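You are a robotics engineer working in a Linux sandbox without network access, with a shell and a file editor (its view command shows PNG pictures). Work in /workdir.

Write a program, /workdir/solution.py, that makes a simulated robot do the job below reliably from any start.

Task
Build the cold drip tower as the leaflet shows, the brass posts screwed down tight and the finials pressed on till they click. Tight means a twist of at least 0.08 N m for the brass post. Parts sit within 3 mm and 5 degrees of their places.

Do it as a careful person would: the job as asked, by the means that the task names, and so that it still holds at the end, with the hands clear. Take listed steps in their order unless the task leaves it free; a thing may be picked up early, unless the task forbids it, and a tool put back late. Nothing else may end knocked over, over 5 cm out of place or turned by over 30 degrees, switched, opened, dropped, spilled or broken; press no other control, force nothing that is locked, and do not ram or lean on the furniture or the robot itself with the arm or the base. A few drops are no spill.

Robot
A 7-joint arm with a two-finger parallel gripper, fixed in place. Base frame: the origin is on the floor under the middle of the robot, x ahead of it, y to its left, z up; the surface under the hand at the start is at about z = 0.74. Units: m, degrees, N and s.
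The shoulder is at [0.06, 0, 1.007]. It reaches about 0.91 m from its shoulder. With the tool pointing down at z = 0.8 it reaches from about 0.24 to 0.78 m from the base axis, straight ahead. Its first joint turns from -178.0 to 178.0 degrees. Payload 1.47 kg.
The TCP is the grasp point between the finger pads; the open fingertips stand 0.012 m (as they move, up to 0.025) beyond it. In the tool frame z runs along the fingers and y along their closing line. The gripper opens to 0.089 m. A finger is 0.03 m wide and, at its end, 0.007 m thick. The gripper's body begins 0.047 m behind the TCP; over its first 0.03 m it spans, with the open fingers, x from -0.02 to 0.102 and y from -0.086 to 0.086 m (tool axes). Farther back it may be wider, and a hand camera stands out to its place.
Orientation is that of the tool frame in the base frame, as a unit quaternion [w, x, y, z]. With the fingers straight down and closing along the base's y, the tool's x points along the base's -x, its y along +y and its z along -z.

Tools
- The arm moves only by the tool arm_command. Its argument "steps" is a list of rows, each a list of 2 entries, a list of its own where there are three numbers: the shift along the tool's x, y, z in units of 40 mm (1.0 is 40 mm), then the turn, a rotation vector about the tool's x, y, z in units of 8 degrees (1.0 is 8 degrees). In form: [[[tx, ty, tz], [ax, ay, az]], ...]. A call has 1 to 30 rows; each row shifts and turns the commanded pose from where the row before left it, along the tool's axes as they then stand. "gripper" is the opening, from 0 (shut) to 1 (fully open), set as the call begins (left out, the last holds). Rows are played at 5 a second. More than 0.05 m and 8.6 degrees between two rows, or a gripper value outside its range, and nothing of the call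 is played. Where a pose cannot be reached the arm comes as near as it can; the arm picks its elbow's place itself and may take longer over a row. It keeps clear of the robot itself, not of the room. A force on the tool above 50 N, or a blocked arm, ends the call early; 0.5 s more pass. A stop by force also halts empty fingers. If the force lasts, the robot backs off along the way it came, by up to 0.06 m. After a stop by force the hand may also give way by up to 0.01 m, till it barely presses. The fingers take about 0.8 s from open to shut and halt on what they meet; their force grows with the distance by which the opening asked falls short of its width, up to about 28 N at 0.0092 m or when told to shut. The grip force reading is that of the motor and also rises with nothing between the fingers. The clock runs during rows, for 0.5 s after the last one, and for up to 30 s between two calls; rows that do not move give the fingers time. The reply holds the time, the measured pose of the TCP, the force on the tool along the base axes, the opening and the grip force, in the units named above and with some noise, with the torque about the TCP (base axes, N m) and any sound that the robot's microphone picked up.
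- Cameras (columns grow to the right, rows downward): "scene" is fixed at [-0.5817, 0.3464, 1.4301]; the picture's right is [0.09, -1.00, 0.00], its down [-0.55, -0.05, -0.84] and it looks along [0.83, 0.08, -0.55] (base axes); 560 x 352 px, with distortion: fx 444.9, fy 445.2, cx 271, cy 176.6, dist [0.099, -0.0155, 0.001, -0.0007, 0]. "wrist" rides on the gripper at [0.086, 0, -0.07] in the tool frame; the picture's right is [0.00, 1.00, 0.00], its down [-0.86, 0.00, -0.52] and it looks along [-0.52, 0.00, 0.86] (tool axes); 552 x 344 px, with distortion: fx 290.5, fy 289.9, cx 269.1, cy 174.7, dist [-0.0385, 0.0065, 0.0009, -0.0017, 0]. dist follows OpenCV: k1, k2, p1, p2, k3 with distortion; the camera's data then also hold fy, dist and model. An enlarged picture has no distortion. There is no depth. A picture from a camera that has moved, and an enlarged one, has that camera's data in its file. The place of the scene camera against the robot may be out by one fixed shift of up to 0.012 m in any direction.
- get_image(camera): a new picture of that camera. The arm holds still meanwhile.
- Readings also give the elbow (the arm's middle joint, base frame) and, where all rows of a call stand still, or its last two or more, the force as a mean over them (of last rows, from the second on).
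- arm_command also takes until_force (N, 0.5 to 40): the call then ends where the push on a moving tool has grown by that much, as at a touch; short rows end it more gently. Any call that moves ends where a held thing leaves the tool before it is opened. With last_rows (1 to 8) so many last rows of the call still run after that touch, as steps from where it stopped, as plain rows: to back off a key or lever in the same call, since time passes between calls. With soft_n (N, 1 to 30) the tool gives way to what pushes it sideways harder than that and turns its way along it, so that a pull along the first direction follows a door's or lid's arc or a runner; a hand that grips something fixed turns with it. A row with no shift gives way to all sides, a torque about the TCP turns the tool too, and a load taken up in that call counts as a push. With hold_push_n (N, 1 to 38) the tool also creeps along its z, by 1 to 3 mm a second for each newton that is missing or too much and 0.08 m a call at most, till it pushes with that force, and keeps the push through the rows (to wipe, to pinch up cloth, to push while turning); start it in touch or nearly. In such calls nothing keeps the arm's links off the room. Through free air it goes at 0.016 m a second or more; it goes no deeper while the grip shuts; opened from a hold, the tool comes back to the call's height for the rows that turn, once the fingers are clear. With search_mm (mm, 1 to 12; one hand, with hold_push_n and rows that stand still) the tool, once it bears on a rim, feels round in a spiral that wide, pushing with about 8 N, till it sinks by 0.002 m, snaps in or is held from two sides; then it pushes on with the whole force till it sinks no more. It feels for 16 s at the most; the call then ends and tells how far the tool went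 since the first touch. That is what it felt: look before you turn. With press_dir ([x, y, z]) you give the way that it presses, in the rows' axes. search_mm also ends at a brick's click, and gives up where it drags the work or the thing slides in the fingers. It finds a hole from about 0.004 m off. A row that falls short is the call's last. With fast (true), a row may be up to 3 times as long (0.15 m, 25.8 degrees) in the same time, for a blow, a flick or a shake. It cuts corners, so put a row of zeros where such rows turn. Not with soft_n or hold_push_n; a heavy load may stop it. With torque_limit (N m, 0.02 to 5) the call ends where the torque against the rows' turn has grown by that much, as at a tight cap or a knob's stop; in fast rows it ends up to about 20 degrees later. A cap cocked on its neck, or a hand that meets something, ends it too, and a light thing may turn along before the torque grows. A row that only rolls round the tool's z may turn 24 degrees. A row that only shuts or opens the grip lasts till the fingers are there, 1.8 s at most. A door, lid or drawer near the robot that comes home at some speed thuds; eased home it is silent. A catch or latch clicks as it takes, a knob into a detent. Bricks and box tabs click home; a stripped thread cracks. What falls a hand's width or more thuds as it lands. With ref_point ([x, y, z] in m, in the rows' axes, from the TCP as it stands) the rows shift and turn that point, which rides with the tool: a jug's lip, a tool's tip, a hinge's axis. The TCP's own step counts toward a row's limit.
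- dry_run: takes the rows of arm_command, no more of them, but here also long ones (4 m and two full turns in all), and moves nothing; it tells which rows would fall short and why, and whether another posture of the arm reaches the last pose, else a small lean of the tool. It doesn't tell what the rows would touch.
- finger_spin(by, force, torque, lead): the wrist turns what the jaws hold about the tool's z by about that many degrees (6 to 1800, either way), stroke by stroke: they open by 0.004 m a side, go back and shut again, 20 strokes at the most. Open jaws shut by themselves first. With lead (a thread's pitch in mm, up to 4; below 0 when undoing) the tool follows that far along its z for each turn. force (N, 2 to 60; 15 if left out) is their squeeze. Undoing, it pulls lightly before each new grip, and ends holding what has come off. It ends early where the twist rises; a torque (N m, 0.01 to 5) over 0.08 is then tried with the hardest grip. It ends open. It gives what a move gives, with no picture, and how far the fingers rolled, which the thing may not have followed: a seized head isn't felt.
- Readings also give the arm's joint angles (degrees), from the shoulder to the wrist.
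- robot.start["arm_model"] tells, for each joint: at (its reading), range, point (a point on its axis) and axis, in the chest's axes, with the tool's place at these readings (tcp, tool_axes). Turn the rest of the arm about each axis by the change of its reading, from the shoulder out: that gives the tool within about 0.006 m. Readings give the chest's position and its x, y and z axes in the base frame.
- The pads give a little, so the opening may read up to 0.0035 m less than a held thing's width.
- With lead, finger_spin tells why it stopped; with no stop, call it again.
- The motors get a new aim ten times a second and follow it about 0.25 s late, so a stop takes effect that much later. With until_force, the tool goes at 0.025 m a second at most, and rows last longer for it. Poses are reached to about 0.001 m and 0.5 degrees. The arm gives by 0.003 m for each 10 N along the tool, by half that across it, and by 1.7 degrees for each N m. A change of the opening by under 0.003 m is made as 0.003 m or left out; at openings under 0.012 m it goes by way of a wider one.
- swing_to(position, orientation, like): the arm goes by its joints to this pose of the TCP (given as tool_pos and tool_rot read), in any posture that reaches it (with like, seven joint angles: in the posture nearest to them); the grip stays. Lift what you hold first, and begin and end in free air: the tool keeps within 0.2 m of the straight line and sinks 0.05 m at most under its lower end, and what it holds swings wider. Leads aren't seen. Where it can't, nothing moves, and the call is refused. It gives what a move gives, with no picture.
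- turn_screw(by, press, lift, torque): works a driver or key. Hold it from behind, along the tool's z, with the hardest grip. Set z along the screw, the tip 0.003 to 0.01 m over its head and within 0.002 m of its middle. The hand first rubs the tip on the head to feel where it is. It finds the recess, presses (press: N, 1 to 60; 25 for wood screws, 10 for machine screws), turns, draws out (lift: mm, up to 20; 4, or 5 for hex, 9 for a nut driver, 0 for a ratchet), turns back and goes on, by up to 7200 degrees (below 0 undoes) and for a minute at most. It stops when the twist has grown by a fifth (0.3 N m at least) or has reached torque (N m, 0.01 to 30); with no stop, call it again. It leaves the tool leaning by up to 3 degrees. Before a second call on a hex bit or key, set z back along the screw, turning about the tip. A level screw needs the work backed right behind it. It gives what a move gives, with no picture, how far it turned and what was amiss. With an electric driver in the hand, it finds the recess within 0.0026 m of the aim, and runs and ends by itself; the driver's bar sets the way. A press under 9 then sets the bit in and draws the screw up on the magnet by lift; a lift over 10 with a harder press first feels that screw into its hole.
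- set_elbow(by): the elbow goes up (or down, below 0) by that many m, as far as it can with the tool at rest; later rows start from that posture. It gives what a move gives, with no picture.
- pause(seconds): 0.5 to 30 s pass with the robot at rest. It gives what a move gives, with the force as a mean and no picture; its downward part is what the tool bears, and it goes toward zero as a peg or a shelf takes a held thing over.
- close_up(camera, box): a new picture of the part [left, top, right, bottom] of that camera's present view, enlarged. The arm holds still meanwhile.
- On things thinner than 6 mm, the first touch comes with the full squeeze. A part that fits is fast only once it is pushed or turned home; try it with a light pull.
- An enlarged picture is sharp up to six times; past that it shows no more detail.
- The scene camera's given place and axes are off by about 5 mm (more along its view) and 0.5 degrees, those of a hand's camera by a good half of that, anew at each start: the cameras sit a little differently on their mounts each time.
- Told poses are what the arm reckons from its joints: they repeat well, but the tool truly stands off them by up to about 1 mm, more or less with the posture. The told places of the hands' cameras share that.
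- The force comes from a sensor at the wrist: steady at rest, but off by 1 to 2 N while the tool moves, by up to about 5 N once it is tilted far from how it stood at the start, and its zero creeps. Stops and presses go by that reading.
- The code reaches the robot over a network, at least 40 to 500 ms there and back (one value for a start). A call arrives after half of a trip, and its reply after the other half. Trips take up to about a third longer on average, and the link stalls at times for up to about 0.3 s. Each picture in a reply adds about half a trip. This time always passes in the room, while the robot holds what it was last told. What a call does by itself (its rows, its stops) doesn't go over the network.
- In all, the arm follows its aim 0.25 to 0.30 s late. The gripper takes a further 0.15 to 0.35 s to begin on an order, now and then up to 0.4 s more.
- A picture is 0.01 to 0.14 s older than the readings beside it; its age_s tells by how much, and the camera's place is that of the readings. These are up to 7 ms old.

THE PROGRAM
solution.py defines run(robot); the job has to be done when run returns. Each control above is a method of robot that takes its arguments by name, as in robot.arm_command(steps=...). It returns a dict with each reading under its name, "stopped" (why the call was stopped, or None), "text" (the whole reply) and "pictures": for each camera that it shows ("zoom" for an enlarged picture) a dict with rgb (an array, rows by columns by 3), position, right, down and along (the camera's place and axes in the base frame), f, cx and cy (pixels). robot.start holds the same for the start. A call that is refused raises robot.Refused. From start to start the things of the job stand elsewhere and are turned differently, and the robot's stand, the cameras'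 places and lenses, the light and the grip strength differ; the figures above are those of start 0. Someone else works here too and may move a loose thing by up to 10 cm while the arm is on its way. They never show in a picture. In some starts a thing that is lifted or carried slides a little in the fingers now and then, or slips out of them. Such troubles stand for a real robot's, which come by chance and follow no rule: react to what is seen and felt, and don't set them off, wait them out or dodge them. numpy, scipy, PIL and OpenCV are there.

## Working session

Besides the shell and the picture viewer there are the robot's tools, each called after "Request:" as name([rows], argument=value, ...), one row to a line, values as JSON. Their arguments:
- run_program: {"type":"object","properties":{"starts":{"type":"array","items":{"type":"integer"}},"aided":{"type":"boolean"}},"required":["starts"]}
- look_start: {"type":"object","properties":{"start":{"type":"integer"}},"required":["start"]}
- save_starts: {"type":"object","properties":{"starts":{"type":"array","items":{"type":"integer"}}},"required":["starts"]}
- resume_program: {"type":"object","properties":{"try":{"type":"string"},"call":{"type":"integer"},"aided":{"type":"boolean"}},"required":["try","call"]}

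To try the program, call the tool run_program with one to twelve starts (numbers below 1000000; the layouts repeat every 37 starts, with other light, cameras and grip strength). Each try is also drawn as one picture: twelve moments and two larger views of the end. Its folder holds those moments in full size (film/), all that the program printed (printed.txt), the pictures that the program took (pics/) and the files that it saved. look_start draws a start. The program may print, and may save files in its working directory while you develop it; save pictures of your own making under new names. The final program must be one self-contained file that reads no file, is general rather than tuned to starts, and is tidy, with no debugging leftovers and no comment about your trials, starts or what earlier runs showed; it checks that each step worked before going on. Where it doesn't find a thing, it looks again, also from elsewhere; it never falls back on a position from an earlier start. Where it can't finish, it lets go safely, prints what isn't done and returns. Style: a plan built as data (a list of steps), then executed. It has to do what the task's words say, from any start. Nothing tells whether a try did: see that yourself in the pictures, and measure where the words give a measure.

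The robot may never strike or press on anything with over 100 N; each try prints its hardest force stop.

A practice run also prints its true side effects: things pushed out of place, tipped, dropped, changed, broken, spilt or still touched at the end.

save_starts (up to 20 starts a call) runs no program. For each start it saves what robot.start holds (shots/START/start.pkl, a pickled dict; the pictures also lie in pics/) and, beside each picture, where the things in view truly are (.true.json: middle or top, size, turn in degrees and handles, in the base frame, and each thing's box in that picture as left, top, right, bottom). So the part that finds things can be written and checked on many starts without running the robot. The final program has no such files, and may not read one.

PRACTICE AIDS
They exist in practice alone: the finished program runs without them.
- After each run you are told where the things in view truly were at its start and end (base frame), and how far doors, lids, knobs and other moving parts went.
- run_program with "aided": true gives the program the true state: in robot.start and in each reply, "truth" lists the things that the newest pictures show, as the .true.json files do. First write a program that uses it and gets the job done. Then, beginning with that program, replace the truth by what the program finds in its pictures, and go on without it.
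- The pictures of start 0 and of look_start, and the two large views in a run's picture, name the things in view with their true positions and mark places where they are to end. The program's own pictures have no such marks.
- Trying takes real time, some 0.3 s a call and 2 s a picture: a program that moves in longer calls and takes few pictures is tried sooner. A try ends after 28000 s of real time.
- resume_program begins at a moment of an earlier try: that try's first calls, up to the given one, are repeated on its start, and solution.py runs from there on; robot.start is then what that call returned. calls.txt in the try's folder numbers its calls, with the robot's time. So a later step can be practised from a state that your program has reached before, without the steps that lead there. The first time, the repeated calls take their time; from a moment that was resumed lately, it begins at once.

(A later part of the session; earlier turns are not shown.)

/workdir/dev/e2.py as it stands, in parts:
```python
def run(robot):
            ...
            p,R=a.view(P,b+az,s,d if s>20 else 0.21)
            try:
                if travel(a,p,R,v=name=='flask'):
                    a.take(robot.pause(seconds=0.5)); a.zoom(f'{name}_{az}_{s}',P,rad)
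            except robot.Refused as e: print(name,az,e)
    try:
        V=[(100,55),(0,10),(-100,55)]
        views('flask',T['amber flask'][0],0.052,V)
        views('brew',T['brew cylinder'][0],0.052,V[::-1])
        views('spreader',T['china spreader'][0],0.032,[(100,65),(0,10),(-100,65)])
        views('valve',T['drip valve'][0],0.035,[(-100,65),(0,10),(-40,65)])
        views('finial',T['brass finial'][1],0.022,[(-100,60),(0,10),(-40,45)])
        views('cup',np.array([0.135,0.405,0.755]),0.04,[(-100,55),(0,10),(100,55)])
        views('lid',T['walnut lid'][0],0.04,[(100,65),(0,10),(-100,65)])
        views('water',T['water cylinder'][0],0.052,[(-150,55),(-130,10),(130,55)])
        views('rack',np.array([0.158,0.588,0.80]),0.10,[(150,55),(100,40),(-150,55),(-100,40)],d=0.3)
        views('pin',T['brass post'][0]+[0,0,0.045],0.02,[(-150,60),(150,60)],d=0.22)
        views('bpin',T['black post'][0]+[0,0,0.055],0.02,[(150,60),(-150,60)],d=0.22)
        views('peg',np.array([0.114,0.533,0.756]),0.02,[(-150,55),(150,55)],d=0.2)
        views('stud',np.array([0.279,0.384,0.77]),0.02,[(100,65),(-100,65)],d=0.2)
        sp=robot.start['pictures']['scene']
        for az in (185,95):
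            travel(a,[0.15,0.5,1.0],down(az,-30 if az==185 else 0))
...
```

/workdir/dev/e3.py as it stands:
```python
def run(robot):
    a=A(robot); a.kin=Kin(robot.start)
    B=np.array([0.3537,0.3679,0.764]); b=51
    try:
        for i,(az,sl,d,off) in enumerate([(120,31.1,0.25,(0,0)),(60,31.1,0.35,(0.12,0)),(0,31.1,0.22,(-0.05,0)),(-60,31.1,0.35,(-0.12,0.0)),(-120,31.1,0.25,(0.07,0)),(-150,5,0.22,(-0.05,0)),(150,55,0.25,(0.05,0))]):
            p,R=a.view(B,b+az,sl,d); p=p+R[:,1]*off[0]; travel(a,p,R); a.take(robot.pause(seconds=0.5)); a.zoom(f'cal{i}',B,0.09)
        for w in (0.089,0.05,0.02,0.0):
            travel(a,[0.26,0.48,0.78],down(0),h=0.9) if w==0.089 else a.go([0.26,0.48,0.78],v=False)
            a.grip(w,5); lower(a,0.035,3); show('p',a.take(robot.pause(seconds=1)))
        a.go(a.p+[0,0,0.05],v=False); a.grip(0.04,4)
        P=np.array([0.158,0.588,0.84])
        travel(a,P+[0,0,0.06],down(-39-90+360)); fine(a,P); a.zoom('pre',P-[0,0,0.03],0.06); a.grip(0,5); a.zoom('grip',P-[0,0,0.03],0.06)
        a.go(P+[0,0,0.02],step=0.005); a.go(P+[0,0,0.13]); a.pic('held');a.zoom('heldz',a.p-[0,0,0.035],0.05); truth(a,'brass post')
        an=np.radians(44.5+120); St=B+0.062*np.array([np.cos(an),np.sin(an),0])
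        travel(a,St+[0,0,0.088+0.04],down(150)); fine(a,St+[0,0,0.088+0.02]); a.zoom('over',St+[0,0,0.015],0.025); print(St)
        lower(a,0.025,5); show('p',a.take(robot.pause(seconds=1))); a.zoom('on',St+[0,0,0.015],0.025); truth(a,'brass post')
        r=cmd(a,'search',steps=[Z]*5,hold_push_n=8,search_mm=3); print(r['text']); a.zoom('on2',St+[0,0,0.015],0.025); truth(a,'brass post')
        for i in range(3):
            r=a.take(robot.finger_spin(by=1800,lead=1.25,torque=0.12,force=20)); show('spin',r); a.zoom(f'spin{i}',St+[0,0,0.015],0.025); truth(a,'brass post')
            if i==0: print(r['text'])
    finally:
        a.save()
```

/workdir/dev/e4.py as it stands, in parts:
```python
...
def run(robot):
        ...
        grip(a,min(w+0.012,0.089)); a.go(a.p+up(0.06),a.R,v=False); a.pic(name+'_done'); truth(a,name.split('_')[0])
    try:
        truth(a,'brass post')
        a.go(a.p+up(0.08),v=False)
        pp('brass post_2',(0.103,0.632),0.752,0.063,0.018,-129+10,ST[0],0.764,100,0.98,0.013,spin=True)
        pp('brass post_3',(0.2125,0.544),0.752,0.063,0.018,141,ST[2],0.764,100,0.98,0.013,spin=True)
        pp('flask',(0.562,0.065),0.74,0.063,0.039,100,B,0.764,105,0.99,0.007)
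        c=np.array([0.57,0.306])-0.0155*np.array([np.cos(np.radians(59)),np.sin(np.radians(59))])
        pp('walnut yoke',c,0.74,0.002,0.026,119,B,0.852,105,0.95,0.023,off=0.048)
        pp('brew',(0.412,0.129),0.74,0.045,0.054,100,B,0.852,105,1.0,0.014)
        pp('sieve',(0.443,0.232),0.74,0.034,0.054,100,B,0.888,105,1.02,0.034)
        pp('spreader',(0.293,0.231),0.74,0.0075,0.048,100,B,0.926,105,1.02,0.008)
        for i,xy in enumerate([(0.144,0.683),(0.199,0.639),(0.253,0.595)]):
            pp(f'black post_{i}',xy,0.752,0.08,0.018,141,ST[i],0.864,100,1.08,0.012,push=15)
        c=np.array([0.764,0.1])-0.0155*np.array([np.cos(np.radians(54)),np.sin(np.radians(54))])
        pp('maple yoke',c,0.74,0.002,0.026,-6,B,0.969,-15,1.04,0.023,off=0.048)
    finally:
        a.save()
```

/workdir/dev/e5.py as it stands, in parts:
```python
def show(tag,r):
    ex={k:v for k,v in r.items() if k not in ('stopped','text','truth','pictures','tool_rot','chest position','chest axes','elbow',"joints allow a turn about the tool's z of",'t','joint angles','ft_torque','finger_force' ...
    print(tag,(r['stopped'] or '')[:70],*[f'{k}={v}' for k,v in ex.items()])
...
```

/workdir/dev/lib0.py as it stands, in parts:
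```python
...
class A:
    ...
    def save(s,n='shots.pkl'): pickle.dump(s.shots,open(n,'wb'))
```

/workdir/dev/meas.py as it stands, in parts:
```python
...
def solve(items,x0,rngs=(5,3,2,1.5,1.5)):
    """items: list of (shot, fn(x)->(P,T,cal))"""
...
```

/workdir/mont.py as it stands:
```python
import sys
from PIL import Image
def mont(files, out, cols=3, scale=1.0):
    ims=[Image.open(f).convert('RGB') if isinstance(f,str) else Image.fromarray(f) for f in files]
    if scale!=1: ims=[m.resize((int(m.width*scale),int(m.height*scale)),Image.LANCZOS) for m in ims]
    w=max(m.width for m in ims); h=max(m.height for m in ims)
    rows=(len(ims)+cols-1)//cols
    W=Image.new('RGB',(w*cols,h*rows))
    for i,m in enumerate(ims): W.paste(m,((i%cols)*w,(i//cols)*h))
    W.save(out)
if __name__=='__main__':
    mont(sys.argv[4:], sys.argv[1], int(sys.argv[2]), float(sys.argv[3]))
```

View /tmp/a.png

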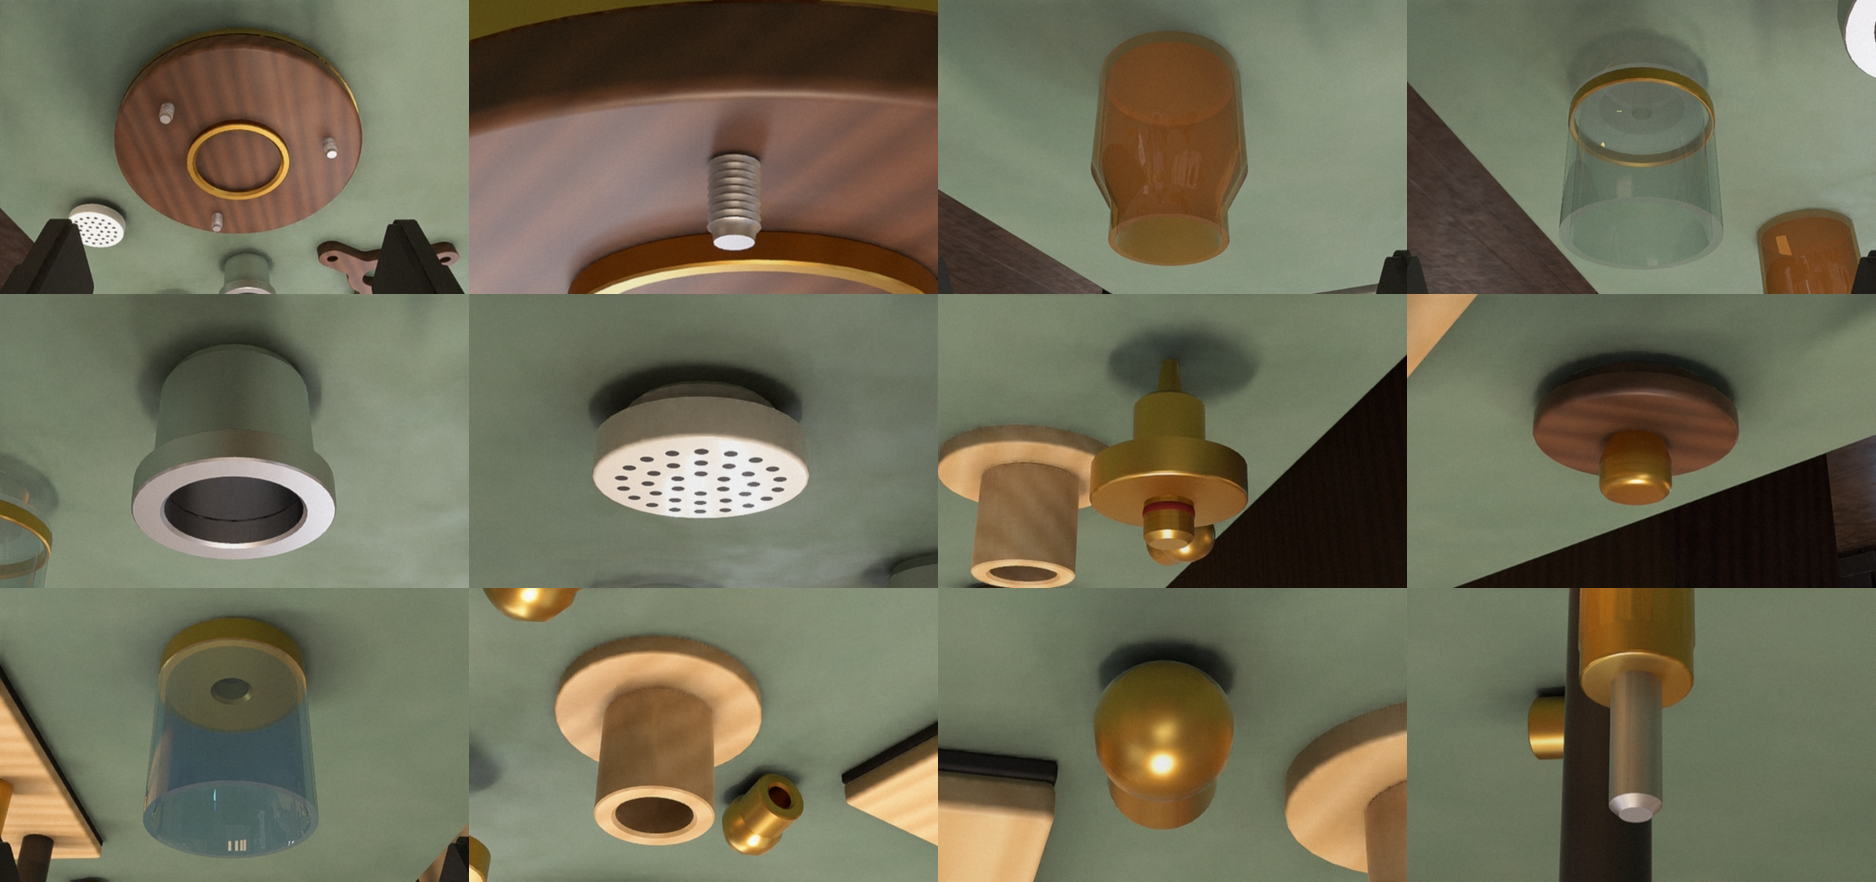

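```bash
cd /workdir && sed -n 1,40p dev/e3.py | cut -c1-220; mkdir -p src && cat > src/a_shapes.py <<'E'
"""Builds the cold drip tower of the leaflet.

The wrist camera finds every thing by matching the edges of a model of it. The steps of PLAN are then done
one by one: look again, choose a hold that is free at both ends, carry, set down by touch, check.
Lengths are in metres and angles in degrees, except that shapes and holds are written in millimetres.
"""
from collections import namedtuple
from dataclasses import dataclass
from functools import cached_property
from itertools import product

import cv2
import numpy as np
from scipy.spatial.transform import Rotation

MM = 0.001
TABLE = 0.74
X, Y, Z = np.eye(3)


# ---------------------------------------------------------------- poses (4 x 4 matrices)

def shift(offset):
    pose = np.eye(4)
    pose[:3, 3] = offset
    return pose


def turn(axis, degrees=1.0):
    pose = np.eye(4)
    pose[:3, :3] = Rotation.from_rotvec(np.radians(degrees) * np.asarray(axis)).as_matrix()
    return pose


def inverse(pose):
    return np.linalg.inv(pose)


def carry(poses, points):
    """The points as moved by a pose, or by each of several."""
    return points @ np.swapaxes(poses[..., :3, :3], -1, -2) + poses[..., None, :3, 3]


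def norm(vectors):
    return np.linalg.norm(vectors, axis=-1)


def unit(vectors):
    return vectors / np.maximum(norm(vectors), 1e-12)[..., None]


def rotation_vector(start, end):
    return Rotation.from_matrix(start[:3, :3].T @ end[:3, :3]).as_rotvec(degrees=True)


def angle(a, b):
    return np.degrees(np.arccos(np.clip((unit(a) * unit(b)).sum(-1), -1, 1)))


def spaced(start, end, step):
    """Middles of equal pieces, none longer than step, of the line from start to end."""
    count = max(1, int(np.ceil(np.linalg.norm(np.subtract(end, start)) / step)))
    return np.linspace(start, end, 2 * count + 1)[1::2]


# ---------------------------------------------------------------- solids

class Outline:
    """Signed distance to closed plane curves, negative inside."""
    MARGIN = 100

    def __init__(self, loops):
        corners = np.vstack(loops)
        self.cell = max(0.25, np.ptp(corners, axis=0).max() / 500)
        self.low = corners.min(0) - self.MARGIN
        size = ((corners.max(0) + self.MARGIN - self.low) / self.cell).astype(int)
        inside = np.zeros(size[::-1], np.uint8)
        cv2.fillPoly(inside, [np.int32(16 * (loop - self.low) / self.cell) for loop in loops], 1, shift=4)
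        outer, inner = (cv2.distanceTransform(m, cv2.DIST_L2, 5) for m in (1 - inside, inside))
        self.table = (outer - inner + inside) * np.float32(self.cell * MM)

    def __call__(self, a, b):
        column, row = (((v / MM - low) / self.cell + 0.5).astype(int).clip(0, size - 1)
                       for v, low, size in zip((a, b), self.low, self.table.shape[::-1]))
        return self.table[row, column]


class Turned:
    """A body of revolution about z; the profile (r, z) runs with the material on its left.

    Each of its edges is a row of four vectors: place, direction, and the normals of the faces that meet.
    """

    def __init__(self, profile, place=np.eye(4)):
        profile = np.array(profile, float)
        self.place = place
        self.outline = Outline([np.vstack([profile, profile[::-1] * [-1, 1]])])
        step = np.clip(np.ptp(profile, axis=0).max() / 20, 1.5, 4)
        along = unit(np.diff(profile, axis=0))
        normals = along[:, ::-1] * [1, -1]
        edges = []
        for corner, before, after in zip(profile[1:], normals, normals[1:]):
            around = spaced(0, 2 * np.pi, min(step / corner[0], 0.4))
            level = self.swept([1, 0], around + np.pi / 2)
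            edges.append([self.swept(corner, around), level, self.swept(before, around), self.swept(after, around)])
        around, half = np.radians(np.arange(0, 360, 7.5)), np.radians(3.75)
        for start, end, way, normal in zip(profile, profile[1:], along, normals):
            for point in spaced(start, end, step):
                edges.append([self.swept(point, around), self.swept(way, around),
                              self.swept(normal, around - half), self.swept(normal, around + half)])
        self.edges = np.concatenate([np.stack(edge, 1) for edge in edges])

    @staticmethod
    def swept(point, around):
        return np.column_stack([point[0] * np.cos(around), point[0] * np.sin(around), point[1] + 0 * around])

    def distance(self, points):
        return self.outline(np.hypot(points[..., 0], points[..., 1]), points[..., 2])


class Slab:
    """A plate from z = 0 to its thickness; the loops (x, y) run with the material on their left."""

    def __init__(self, loops, thickness, place=np.eye(4)):
        loops = [np.array(loop, float) for loop in loops]
        self.place, self.half = place, thickness * MM / 2
        self.outline = Outline(loops)
        step = max(3, np.ptp(loops[0], axis=0).max() / 40)
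        edges = []
        for loop in loops:
            corners = np.column_stack([loop, np.zeros(len(loop))])
            ends = np.roll(corners, -1, axis=0)
            normals = np.cross(unit(ends - corners), Z)
            for start, end, normal, before in zip(corners, ends, normals, np.roll(normals, 1, axis=0)):
                for point in spaced(start, end, step):
                    edges.append([point, unit(end - start), normal, -Z])
                    edges.append([point + thickness * Z, unit(end - start), normal, Z])
                edges += [[start + z * Z, Z, before, normal] for z in spaced(0, thickness, step)]
        self.edges = np.array(edges)

    def distance(self, points):
        beside = self.outline(points[..., 0], points[..., 1])
        above = np.abs(points[..., 2] - self.half) - self.half
        return np.minimum(np.maximum(beside, above), 0) + np.hypot(beside.clip(0), above.clip(0))


class Shape:
    """A solid made of pieces. It looks the same after a turn by `period` about z (0: after any turn)."""

    def __init__(self, *pieces, period=0):
        self.pieces, self.period = pieces, period
        edges = []
        for piece in pieces:
            placed = piece.edges @ piece.place[:3, :3].T
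            placed[:, 0] = placed[:, 0] * MM + piece.place[:3, 3]
            edges.append(placed)
        self.points, self.ways, *self.normals = np.concatenate(edges).transpose(1, 0, 2)
        self.sharp = angle(*self.normals) > 35
        self.outward = unit(sum(self.normals))
        self.skin = self.points[np.unique(np.round(self.points / 0.006), axis=0, return_index=True)[1]]
        self.height = self.points[:, 2].max()
        self.radius = norm(self.points[:, :2]).max()
        self.size = np.hypot(2 * self.radius, self.height)

    def distance(self, points):
        return np.min([piece.distance((points - piece.place[:3, 3]) @ piece.place[:3, :3])
                       for piece in self.pieces], axis=0)


@dataclass(eq=False)
class Thing:
    """A shape in a place; the origin of a part is the middle of its foot."""
    kind: str
    pose: np.ndarray

    @property
    def shape(self):
        return SHAPES[self.kind]

    @property
    def middle(self):
        return self.pose[:3, 3] + self.pose[:3, 2] * self.shape.height / 2

    @property
    def skin(self):
        return carry(self.pose, self.shape.skin)

    def distance(self, points):
        return self.shape.distance((points - self.pose[:3, 3]) @ self.pose[:3, :3])


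def arc(radius, first, last, centre=(0, 0)):
    around = np.radians(spaced(first, last, min(20, 170 / radius)))
    return np.column_stack([np.cos(around), np.sin(around)]) * radius + centre


def rectangle(left, near, right, far):
    return [(left, near), (right, near), (right, far), (left, far)]


def peg(radius, height, foot):
    profile = [(0, 0), (radius, 0), (radius, height - 1), (radius - 1, height), (0, height)]
    return Turned(profile, shift(np.array(foot) * MM))


def post(shoulder):
    top = shoulder + 23
    return Shape(Turned([(0, 14), (4.5, 14), (4.5, 0), (8.4, 0), (9, 0.6), (9, shoulder - 0.6), (8.4, shoulder),
                         (4, shoulder), (4, top - 2), (2.5, top), (0, top)]))


def yoke(bore):
    arm = np.vstack([arc(31.5, -60, -24.4), [(28.7, -13), (62, -13)], arc(13, -90, 90, (62, 0)),
                     [(62, 13), (28.7, 13)], arc(31.5, 24.4, 60)])
    thirds = [turn(Z, degrees)[:2, :2].T for degrees in (0, 120, 240)]
    holes = [arc(5, 360, 0, (62, 0)) @ third for third in thirds]
    return Shape(Slab([np.vstack([arm @ third for third in thirds]), arc(bore, 360, 0), *holes], 12), period=120)


CORNERS = [turn(Z, degrees) @ shift(62 * MM * X) for degrees in (0, 120, 240)]
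SHAPES = {
    "base": Shape(Turned([(0, 0), (85, 0), (85, 22.5), (83.5, 24), (34.8, 24), (34.8, 30), (31, 30), (30, 24),
                          (0, 24)]),
                  *(peg(4, 13.2, corner[:3, 3] / MM + 24 * Z) for corner in CORNERS), period=120),
    "rack": Shape(Slab([rectangle(-99, -94, 99, 94)], 12),
                  *(peg(3.5, 8, (x, y, 12)) for x in (-70, 0, 70) for y in (-66, 0, 66)), period=180),
    "leaflet": Shape(Slab([rectangle(-210, 0, 210, 300)], 3, turn(X, 60)),
                     Slab([rectangle(-210, 0, 210, 186)], 2), period=360),
    "cup": Shape(Turned([(0, 0), (30, 0), (30, 7), (16, 7), (16, 37), (10.5, 37), (10.5, 7), (0, 7)])),
    "brass post": post(88),
    "black post": post(105),
    "walnut yoke": yoke(17.7),
    "maple yoke": yoke(9.8),
    "flask": Shape(Turned([(0, 0), (26.5, 0), (28, 1.5), (28, 46), (19.7, 62), (19.7, 72), (17, 72), (17, 62),
                           (0, 62)])),
    "brew cylinder": Shape(Turned([(0, 0), (16.5, 0), (16.5, 14), (26, 14), (26, 15), (27, 15), (27, 20),
                                   (26, 20), (26, 68.5), (23, 68.5), (23, 18), (0, 18)])),
    "sieve": Shape(Turned([(0, 0), (20.5, 0), (22, 1.5), (22, 34), (27, 34), (27, 43), (19.3, 43), (18.3, 42),
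                           (18.3, 3), (0, 3)])),
    "spreader": Shape(Turned([(0, 0), (17.5, 0), (17.5, 7.5), (24, 7.5), (24, 17), (0, 17)])),
    "finial": Shape(Turned([(0, 12), (4.5, 12), (4.5, 0), (8.5, 0), (9, 0.5), (9, 12.5), (10.2, 15), (10.8, 18.5),
                            (10.4, 22), (8.6, 25.8), (6, 28), (3, 29), (0, 29)])),
    "valve": Shape(Turned([(0, 0), (1.5, 0), (3, 13), (8, 13), (9, 14), (9, 29), (19, 29), (19, 39), (6, 39),
                           (6, 47.5), (4.5, 49), (0, 49)])),
    "water cylinder": Shape(Turned([(0, 10), (7, 10), (7, 0), (29, 0), (29, 10), (28.8, 10), (28.8, 68), (26, 68),
                                    (26, 10.1), (0, 10.1)])),
    "lid": Shape(Turned([(0, 0), (24.5, 0), (24.5, 5), (29, 5), (29, 13), (10, 13), (10, 27), (8, 29), (0, 29)])),
    "finger": Shape(Slab([[(0, 0), (0, -50), (20, -70), (34, -70), (34, -55), (24, -40), (14, -36), (13, -19),
                           (8, -19), (8, 0)]], 32, shift(-16 * MM * X) @ turn(unit(X + Y + Z), 120))),
}
E
python3 -c "
import time;t=time.time()
exec(open('src/a_shapes.py').read()); print(time.time()-t)
for k,s in SHAPES.items(): print(k,len(s.points),len(s.skin),round(s.height,4),round(s.radius,4))
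print(SHAPES['finger'].points.min(0),SHAPES['finger'].points.max(0))"
```

```text
def run(robot):
    a=A(robot); a.kin=Kin(robot.start)
    B=np.array([0.3537,0.3679,0.764]); b=51
    try:
        for i,(az,sl,d,off) in enumerate([(120,31.1,0.25,(0,0)),(60,31.1,0.35,(0.12,0)),(0,31.1,0.22,(-0.05,0)),(-60,31.1,0.35,(-0.12,0.0)),(-120,31.1,0.25,(0.07,0)),(-150,5,0.22,(-0.05,0)),(150,55,0.25,(0.05,0))]):
            p,R=a.view(B,b+az,sl,d); p=p+R[:,1]*off[0]; travel(a,p,R); a.take(robot.pause(seconds=0.5)); a.zoom(f'cal{i}',B,0.09)
        for w in (0.089,0.05,0.02,0.0):
            travel(a,[0.26,0.48,0.78],down(0),h=0.9) if w==0.089 else a.go([0.26,0.48,0.78],v=False)
            a.grip(w,5); lower(a,0.035,3); show('p',a.take(robot.pause(seconds=1)))
        a.go(a.p+[0,0,0.05],v=False); a.grip(0.04,4)
        P=np.array([0.158,0.588,0.84])
        travel(a,P+[0,0,0.06],down(-39-90+360)); fine(a,P); a.zoom('pre',P-[0,0,0.03],0.06); a.grip(0,5); a.zoom('grip',P-[0,0,0.03],0.06)
        a.go(P+[0,0,0.02],step=0.005); a.go(P+[0,0,0.13]); a.pic('held');a.zoom('heldz',a.p-[0,0,0.035],0.05); truth(a,'brass post')
        an=np.radians(44.5+120); St=B+0.062*np.array([np.cos(an),np.sin(an),0])
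        travel(a,St+[0,0,0.088+0.04],down(150)); fine(a,St+[0,0,0.088+0.02]); a.zoom('over',St+[0,0,0.015],0.025); print(St)
        lower(a,0.025,5); show('p',a.take(robot.pause(seconds=1))); a.zoom('on',St+[0,0,0.015],0.025); truth(a,'brass post')
        r=cmd(a,'search',steps=[Z]*5,hold_push_n=8,search_mm=3); print(r['text']); a.zoom('on2',St+[0,0,0.015],0.025); truth(a,'brass post')
        for i in range(3):
            r=a.take(robot.finger_spin(by=1800,lead=1.25,torque=0.12,force=20)); show('spin',r); a.zoom(f'spin{i}',St+[0,0,0.015],0.025); truth(a,'brass post')
            if i==0: print(r['text'])
    finally:
        a.save()
1.1659343242645264
base 5557 1374 0.0372 0.085
rack 5508 362 0.02 0.1365
leaflet 516 284 0.2613 0.2805
cup 3842 362 0.037 0.03
brass post 2112 205 0.111 0.009
black post 2304 241 0.128 0.009
walnut yoke 1236 324 0.012 0.0749
maple yoke 1134 310 0.012 0.0749
flask 2195 514 0.072 0.028
brew cylinder 3128 458 0.0685 0.027
sieve 3777 373 0.043 0.027
spreader 2510 186 0.017 0.024
finial 2378 90 0.029 0.0108
valve 2215 140 0.049 0.019
water cylinder 3322 625 0.068 0.029
lid 3496 266 0.029 0.029
finger 242 109 0.0 0.0376
[-1.60000000e-02  1.61486985e-19 -7.00000000e-02] [1.60000000e-02 3.40000000e-02 7.40148683e-19]
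```

```bash
cd /workdir && python3 - <<'E'
s=open('src/a_shapes.py').read()
i=s.index('    "finger": Shape')
s=s[:i]+'}\n'
open('src/a_shapes.py','w').write(s)
E
cat > src/b_vision.py <<'E'


# ---------------------------------------------------------------- the hand

FINGER = np.array([(0, 0), (8, 0), (8, -19), (13, -19), (14, -36), (24, -40), (34, -55), (34, -75), (0, -75)]) * MM
FINGER_HALF_WIDTH = 0.016
WIDEST = 0.089


def fingertip(opening):
    """How far the fingertips stand beyond the TCP: they swing on links of 55 mm."""
    return np.sqrt(0.055 ** 2 - (opening / 2 - 0.0089) ** 2) - 0.0294


def finger_sections(opening, outline, count):
    """Sections through both fingers, in the tool frame."""
    y, z = (outline + [opening / 2, fingertip(opening)]).T
    return np.array([np.column_stack([x + 0 * y, side * y, z]) for side in (-1, 1)
                     for x in np.linspace(-FINGER_HALF_WIDTH, FINGER_HALF_WIDTH, count)])


# ---------------------------------------------------------------- pictures

class View:
    """An undistorted picture of the wrist camera; `mount` corrects the camera's told place."""

    def __init__(self, picture, tool, opening, mount):
        self.rgb = np.float32(picture["rgb"])
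        self.f, self.centre = picture["f"], np.array([picture["cx"], picture["cy"]])
        self.told, self.mount = camera_pose(picture), mount
        self.pose = self.told @ mount
        self.fields = {}
        blocked = np.ones(self.rgb.shape[:2], np.uint8)
        blocked[3:-3, 3:-3] = 0
        grown = FINGER + 0.001 * np.sign(FINGER - [0.004, -0.01])
        for section in carry(tool, finger_sections(opening, grown, 17)):
            cv2.fillPoly(blocked, [np.int32(self.project(section))], 1)
        self.open = cv2.dilate(blocked, np.ones((5, 5))) == 0

    @property
    def eye(self):
        return self.pose[:3, 3]

    def project(self, points):
        local = (points - self.eye) @ self.pose[:3, :3]
        return local[..., :2] / local[..., 2:].clip(0.01) * self.f + self.centre

    def across(self, points, ways):
        """The picture's directions square to edges that run through these points."""
        return unit(self.project(points + 1e-4 * ways) - self.project(points))[:, ::-1] * [1, -1]

    def pixel_size(self, point):
        return max(0.01, (point - self.eye) @ self.pose[:3, 2]) / self.f

    def shows(self, points):
        return lookup(self.open, self.project(points))

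    def edge_field(self, scale):
        """Per pixel: the doubled direction of its edge, as long as the edge is clear, and whether it is in sight."""
        if scale not in self.fields:
            small = cv2.resize(self.rgb, None, fx=1 / scale, fy=1 / scale, interpolation=cv2.INTER_AREA)
            small = cv2.GaussianBlur(np.sqrt(small + 20), (0, 0), 0.7)
            gx, gy = (cv2.Sobel(small, -1, *order, scale=0.125) for order in ((1, 0), (0, 1)))
            xx, yy, xy = (cv2.GaussianBlur((a * b).sum(2), (0, 0), 0.7) for a, b in ((gx, gx), (gy, gy), (gx, gy)))
            energy = xx + yy + 4 * np.percentile(xx + yy, 30) + 0.004
            sight = cv2.resize(np.float32(self.open), small.shape[1::-1], interpolation=cv2.INTER_AREA) > 0.99
            self.fields[scale] = np.dstack([(xx - yy) / energy * sight, 2 * xy / energy * sight, sight])
        return self.fields[scale]

    @cached_property
    def tint(self):
        """Per pixel: the logarithms of green over red and of green over blue."""
        logs = np.log(cv2.GaussianBlur(self.rgb, (0, 0), 1.2) + 4)
        return logs[..., 1:2] - logs[..., ::2]


def camera_pose(picture):
    pose = shift(picture["position"])
    pose[:3, :3] = Rotation.from_matrix(np.column_stack([picture[k] for k in ("right", "down", "along")])).as_matrix()
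    return pose


def lookup(image, pixels):
    column, row = ((pixels[..., i] + 0.5).astype(np.int32).clip(0, image.shape[1 - i] - 1) for i in (0, 1))
    return image[row, column]


def stitched(whole, tiles):
    """The whole picture at twice its size, with the detail of the enlarged tiles."""
    sharp = dict(whole, f=2 * whole["f"], cx=2 * whole["cx"], cy=2 * whole["cy"])
    size = 2 * np.array(whole["rgb"].shape[1::-1])

    def laid(picture, image):
        scale = sharp["f"] / picture["f"]
        onto = [[scale, 0, sharp["cx"] - scale * picture["cx"]], [0, scale, sharp["cy"] - scale * picture["cy"]]]
        return cv2.warpAffine(np.float32(image), np.array(onto), size, flags=cv2.INTER_CUBIC)

    coarse = laid(whole, whole["rgb"])
    total, weights = 0.01 * coarse, 0.01
    for tile in tiles:
        inner = np.pad(np.ones(np.array(tile["rgb"].shape[:2]) - 6, np.uint8), 3)
        weight = laid(tile, cv2.distanceTransform(inner, cv2.DIST_C, 3).clip(0, 30))[..., None].clip(0)
        detail = laid(tile, tile["rgb"])
        total = total + weight * detail * (coarse * weight).sum((0, 1)) / (detail * weight).sum((0, 1))
        weights = weights + weight
    return dict(sharp, rgb=(total / weights).clip(0))


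# ---------------------------------------------------------------- matching models to pictures

def hidden(points, eye, blockers):
    rays, behind = unit(eye - points), np.zeros(len(points), bool)
    for blocker in blockers:
        reach = blocker.shape.size / 2
        nearest = ((blocker.middle - points) * rays).sum(1)
        near = (norm(points + nearest[:, None] * rays - blocker.middle) < reach) & (nearest > -reach) & ~behind
        if near.any():
            steps = (nearest[near, None] + spaced(-reach, reach, max(0.0025, reach / 25))).clip(0)
            depths = blocker.distance(points[near, None] + steps[..., None] * rays[near, None])
            behind[near] = depths.min(1) < -0.0001
    return behind


def contour(thing, eye, blockers=(), most=400):
    """Points on the edges that the thing shows to the eye, and the edges' directions."""
    shape, axes = thing.shape, thing.pose[:3, :3]
    toward = (eye - thing.pose[:3, 3]) @ axes - shape.points
    first, second = (np.einsum("ij,ij->i", normals, toward) > 0 for normals in shape.normals)
    drawn = np.flatnonzero((first != second) | (shape.sharp & first))
    drawn = drawn[::len(drawn) // most + 1]
    lifted = carry(thing.pose, shape.points[drawn] + 0.0006 * shape.outward[drawn])
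    drawn = drawn[~hidden(lifted, eye, [thing, *(other for other in blockers if other is not thing)])]
    return carry(thing.pose, shape.points[drawn]), shape.ways[drawn] @ axes.T


def agreement(thing, views, blockers=(), offsets=np.zeros((1, 3)), slack=0.001, fewest=0.3):
    """For each shift of the thing: how well the pictures show its edges, from 0 (by chance) to 1.

    With less of it in sight than `fewest` whole contours, the value falls off.
    """
    total, sight = np.zeros((2, len(offsets)))
    for view in views:
        if not view.shows(thing.skin[::10]).any():
            continue
        points, ways = contour(thing, view.eye, blockers, 400 if len(offsets) < 30 else 130)
        if len(points) < 8:
            continue
        nx, ny = view.across(points, ways).T
        scale = 2 ** (round(2 * np.log2(max(1, slack / view.pixel_size(thing.middle)))) / 2)
        found = lookup(view.edge_field(scale), (view.project(points + offsets[:, None]) + 0.5) / scale - 0.5)
        total += (found[..., 0] @ (nx * nx - ny * ny) + found[..., 1] @ (2 * nx * ny)) / len(points)
        sight += found[..., 2].mean(1)
    return total / np.maximum(sight, fewest)


def nearest_edges(view, pixels, across, reach):
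    """How far along `across` the likeliest edge lies from each pixel, and how clear it is."""
    steps = np.arange(-int(2 * reach) - 4, int(2 * reach) + 5) / 2
    line = np.float32(pixels[:, None] + steps[:, None] * across[:, None])
    side = np.float32(across[:, None, ::-1] * [1, -1])
    colours = sum(cv2.remap(view.rgb, line + k * side, None, cv2.INTER_CUBIC) for k in (-2, -1, 0, 1, 2)) / 5
    colours = cv2.GaussianBlur(colours, (5, 1), 1.0)
    slope = norm(colours[:, 2:] - colours[:, :-2])
    before, middle, after = slope[:, :-2], slope[:, 1:-1], slope[:, 2:]
    places = steps[2:-2] + (before - after) / np.minimum(before - 2 * middle + after, -1e-6) / 4
    clear = np.where((middle >= before) & (middle > after), middle ** 2 / (middle ** 2 + 50), 0)
    best = np.argmax(clear * np.exp(-2 * (places.clip(-99, 99) / reach) ** 2), axis=1)
    rows = np.arange(len(best))
    return places[rows, best].clip(-reach, reach), clear[rows, best]


def screw(values):
    return shift(values[:3]) @ turn(np.degrees(values[3:]))


def freedom(shifts, turns):
    """Spreads of a pose: along three axes in mm, about them in degrees."""
    return np.r_[np.multiply(shifts, MM), np.radians(turns)] + 1e-9


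RIGID = freedom((0, 0, 0), (0, 0, 0))


def fit(things, views, spread, blockers=(), axes=np.eye(3), reaches=(3, 2, 1.3, 0.8, 0.6), mount_spread=RIGID):
    """Moves the things as one body onto the pictures' edges. Returns what the camera's mount is off by."""
    spreads, moved, mount = np.r_[spread, mount_spread], np.zeros(12), np.eye(4)
    for reach in reaches:
        frame = shift(np.mean([thing.middle for thing in things], axis=0))
        frame[:3, :3] = axes
        slopes, gaps, weights = [np.zeros((0, 12))], [[]], [[]]
        for view, thing in product(views, things):
            points, ways = contour(thing, view.eye, [*blockers, *things])
            shown = view.shows(points)
            if shown.sum() < 5:
                continue
            points, across = points[shown], view.across(points[shown], ways[shown])
            pixels, size = view.project(points), view.pixel_size(thing.middle)
            span = max(1.5, reach * MM / size)
            gap, clear = nearest_edges(view, pixels, across, span)
            normal = np.column_stack([across, -(across * (pixels - view.centre)).sum(1) / view.f])
            pull = normal @ view.pose[:3, :3].T * (view.f / ((points - view.eye) @ view.pose[:3, 2]))[:, None]
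            slopes.append(np.hstack([pull @ axes, np.cross(points - frame[:3, 3], pull) @ axes,
                                     -pull @ view.pose[:3, :3], -np.cross(points - view.eye, pull) @ view.pose[:3, :3]]))
            gaps.append(gap)
            weights.append(clear / (1 + (2.5 * gap / span) ** 2) / (1 + (0.0008 / size) ** 2))
        slope, gap, weight = np.vstack(slopes) * spreads, np.concatenate(gaps), np.concatenate(weights)
        step = np.linalg.solve(slope.T * weight @ slope + np.eye(12), slope.T * weight @ gap - moved / spreads) * spreads
        moved += step
        for thing in things:
            thing.pose = frame @ screw(step[:6]) @ inverse(frame) @ thing.pose
        mount = mount @ screw(step[6:])
        for view in views:
            view.pose = view.pose @ screw(step[6:])
    return mount
E
cat > dev/t1.py <<'E'
import sys,pickle,time
sys.path.insert(0,'/workdir')
from mont import mont
for f in ('a_shapes','b_vision'): exec(open(f'/workdir/src/{f}.py').read())
np.set_printoptions(precision=4, suppress=True, linewidth=200)
def tool(s):
    T=shift(s['p']); T[:3,:3]=s['R']; return T
def draw(view,things,blockers=None,col=(255,0,255),k=1):
    m=cv2.resize(np.uint8(view.rgb.clip(0,255)),None,fx=k,fy=k,interpolation=cv2.INTER_CUBIC)
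    o=cv2.resize(np.uint8(view.open),None,fx=k,fy=k)==0; m[o]=m[o]//2+np.uint8([0,0,60])
    for t in things:
        P,W=contour(t,view.eye,things if blockers is None else blockers)
        for u in (view.project(P)+.5)*k-.5:
            if np.abs(u).max()<5000: cv2.circle(m,tuple(np.int32(u*16)),8,col,-1,cv2.LINE_AA,4)
    return m
E
cat > /tmp/t.py <<'E'
exec(open('/workdir/dev/t1.py').read())
S=[]
for r in ['003','004','005','006']: S+=pickle.load(open(f'/workdir/runs/{r}_start0/shots.pkl','rb'))
S={s['name']:s for s in S}
V=[View(S[f'cal{i}']['pic'],tool(S[f'cal{i}']),S[f'cal{i}']['op'],np.eye(4)) for i in range(7)]
base=Thing('base',shift([0.355,0.367,TABLE])@turn(Z,44))
t=time.time()
M=fit([base],V,freedom((5,5,0),(0,0,5)),reaches=(8,6,4,3,2,1.5,1,0.8,0.6),mount_spread=freedom((4,4,4),(.5,.5,.5)))
print(time.time()-t,M[:3,3]*1000,rotation_vector(np.eye(4),M),base.pose[:3,3],rotation_vector(np.eye(4),base.pose),agreement(base,V))
np.save('/tmp/M0.npy',M)
ims=[draw(V[0],[base])]
TR={'sieve':('sieve',.443,.232),'flask':('flask',.562,.065),'brew':('brew cylinder',.412,.129),'spreader':('spreader',.293,.231),'valve':('valve',.174,.32),'lid':('lid',.005,.508),'water':('water cylinder',-.033,.657),'bpin':('black post',.199,.639),'pin':('brass post',.158,.588)}
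for k,(kind,x,y) in TR.items():
    V=[View(s['pic'],tool(s),s['op'],M) for n,s in S.items() if n.startswith(k+'_')]
    th=Thing(kind,shift([x,y,TABLE+(0.012 if 'post' in kind else 0)]))
    fit([th],V,freedom((3,3,0),(0,0,0)))
    single=[]
    for v in V:
        t2=Thing(kind,th.pose.copy()); fit([t2],[v],freedom((3,3,0),(0,0,0))); single.append((t2.pose-th.pose)[:2,3]*1000)
    print(kind,th.pose[:3,3],agreement(th,V),np.round(single,1).tolist())
    ims.append(draw(V[0],[th]))
V=[View(s['pic'],tool(s),s['op'],M) for n,s in S.items() if n.startswith('walnut_')]
th=Thing('walnut yoke',shift([.57,.306,TABLE])@turn(Z,59)@shift(-0.0155*X)); fit([th],V,freedom((3,3,0),(0,0,5))); print(th.pose[:3,3],agreement(th,V)); ims.append(draw(V[0],[th]))
V=[View(s['pic'],tool(s),s['op'],M) for n,s in S.items() if n.startswith('finial_')]
th=Thing('finial',shift([.188,.425,.7505])@turn(Z,-29)@turn(Y,85)@shift(-0.0145*Z)); fit([th],V,freedom((3,3,1),(5,5,5))); print(th.middle,th.pose[:3,2],agreement(th,V)); ims.append(draw(V[1],[th]))
mont(ims,'/tmp/a.png',4,0.9)
E
python3 /tmp/t.py
```

```text
0.3690063953399658 [ 0.3355 -1.226  -4.893 ] [-0.0999  0.3144 -0.2753] [0.3539 0.3681 0.74  ] [ 0.    -0.    44.998] [0.874]
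sieve [0.4435 0.2322 0.74  ] [0.8498] [[0.3, -0.5], [0.0, -0.1], [-0.2, 1.0]]
flask [0.5626 0.0642 0.74  ] [0.8095] [[-0.2, -0.1], [0.1, -0.0], [0.1, 0.6]]
brew cylinder [0.4121 0.129  0.74  ] [0.6948] [[-0.3, 0.9], [0.1, 0.0], [0.3, -1.2]]
spreader [0.2933 0.231  0.74  ] [0.853] [[0.4, -0.8], [-0.0, -0.0], [-0.2, 0.5]]
valve [0.1739 0.32   0.74  ] [0.6436] [[0.3, 0.0], [0.0, -0.3], [-0.2, 0.1]]
lid [0.0055 0.5085 0.74  ] [0.8284] [[0.0, 0.0], [0.4, 0.1]]
water cylinder [-0.0325  0.6579  0.74  ] [0.8121] [[-0.3, 0.1], [0.3, -0.1]]
black post [0.199 0.639 0.752] [0.] [[0.0, 0.0], [0.0, 0.0]]
brass post [0.158 0.588 0.752] [0.] [[0.0, 0.0], [0.0, 0.0]]
[0.5624 0.2929 0.74  ] [0.8561]
[0.189  0.4251 0.7504] [ 0.8829 -0.463   0.0775] [0.746]
```

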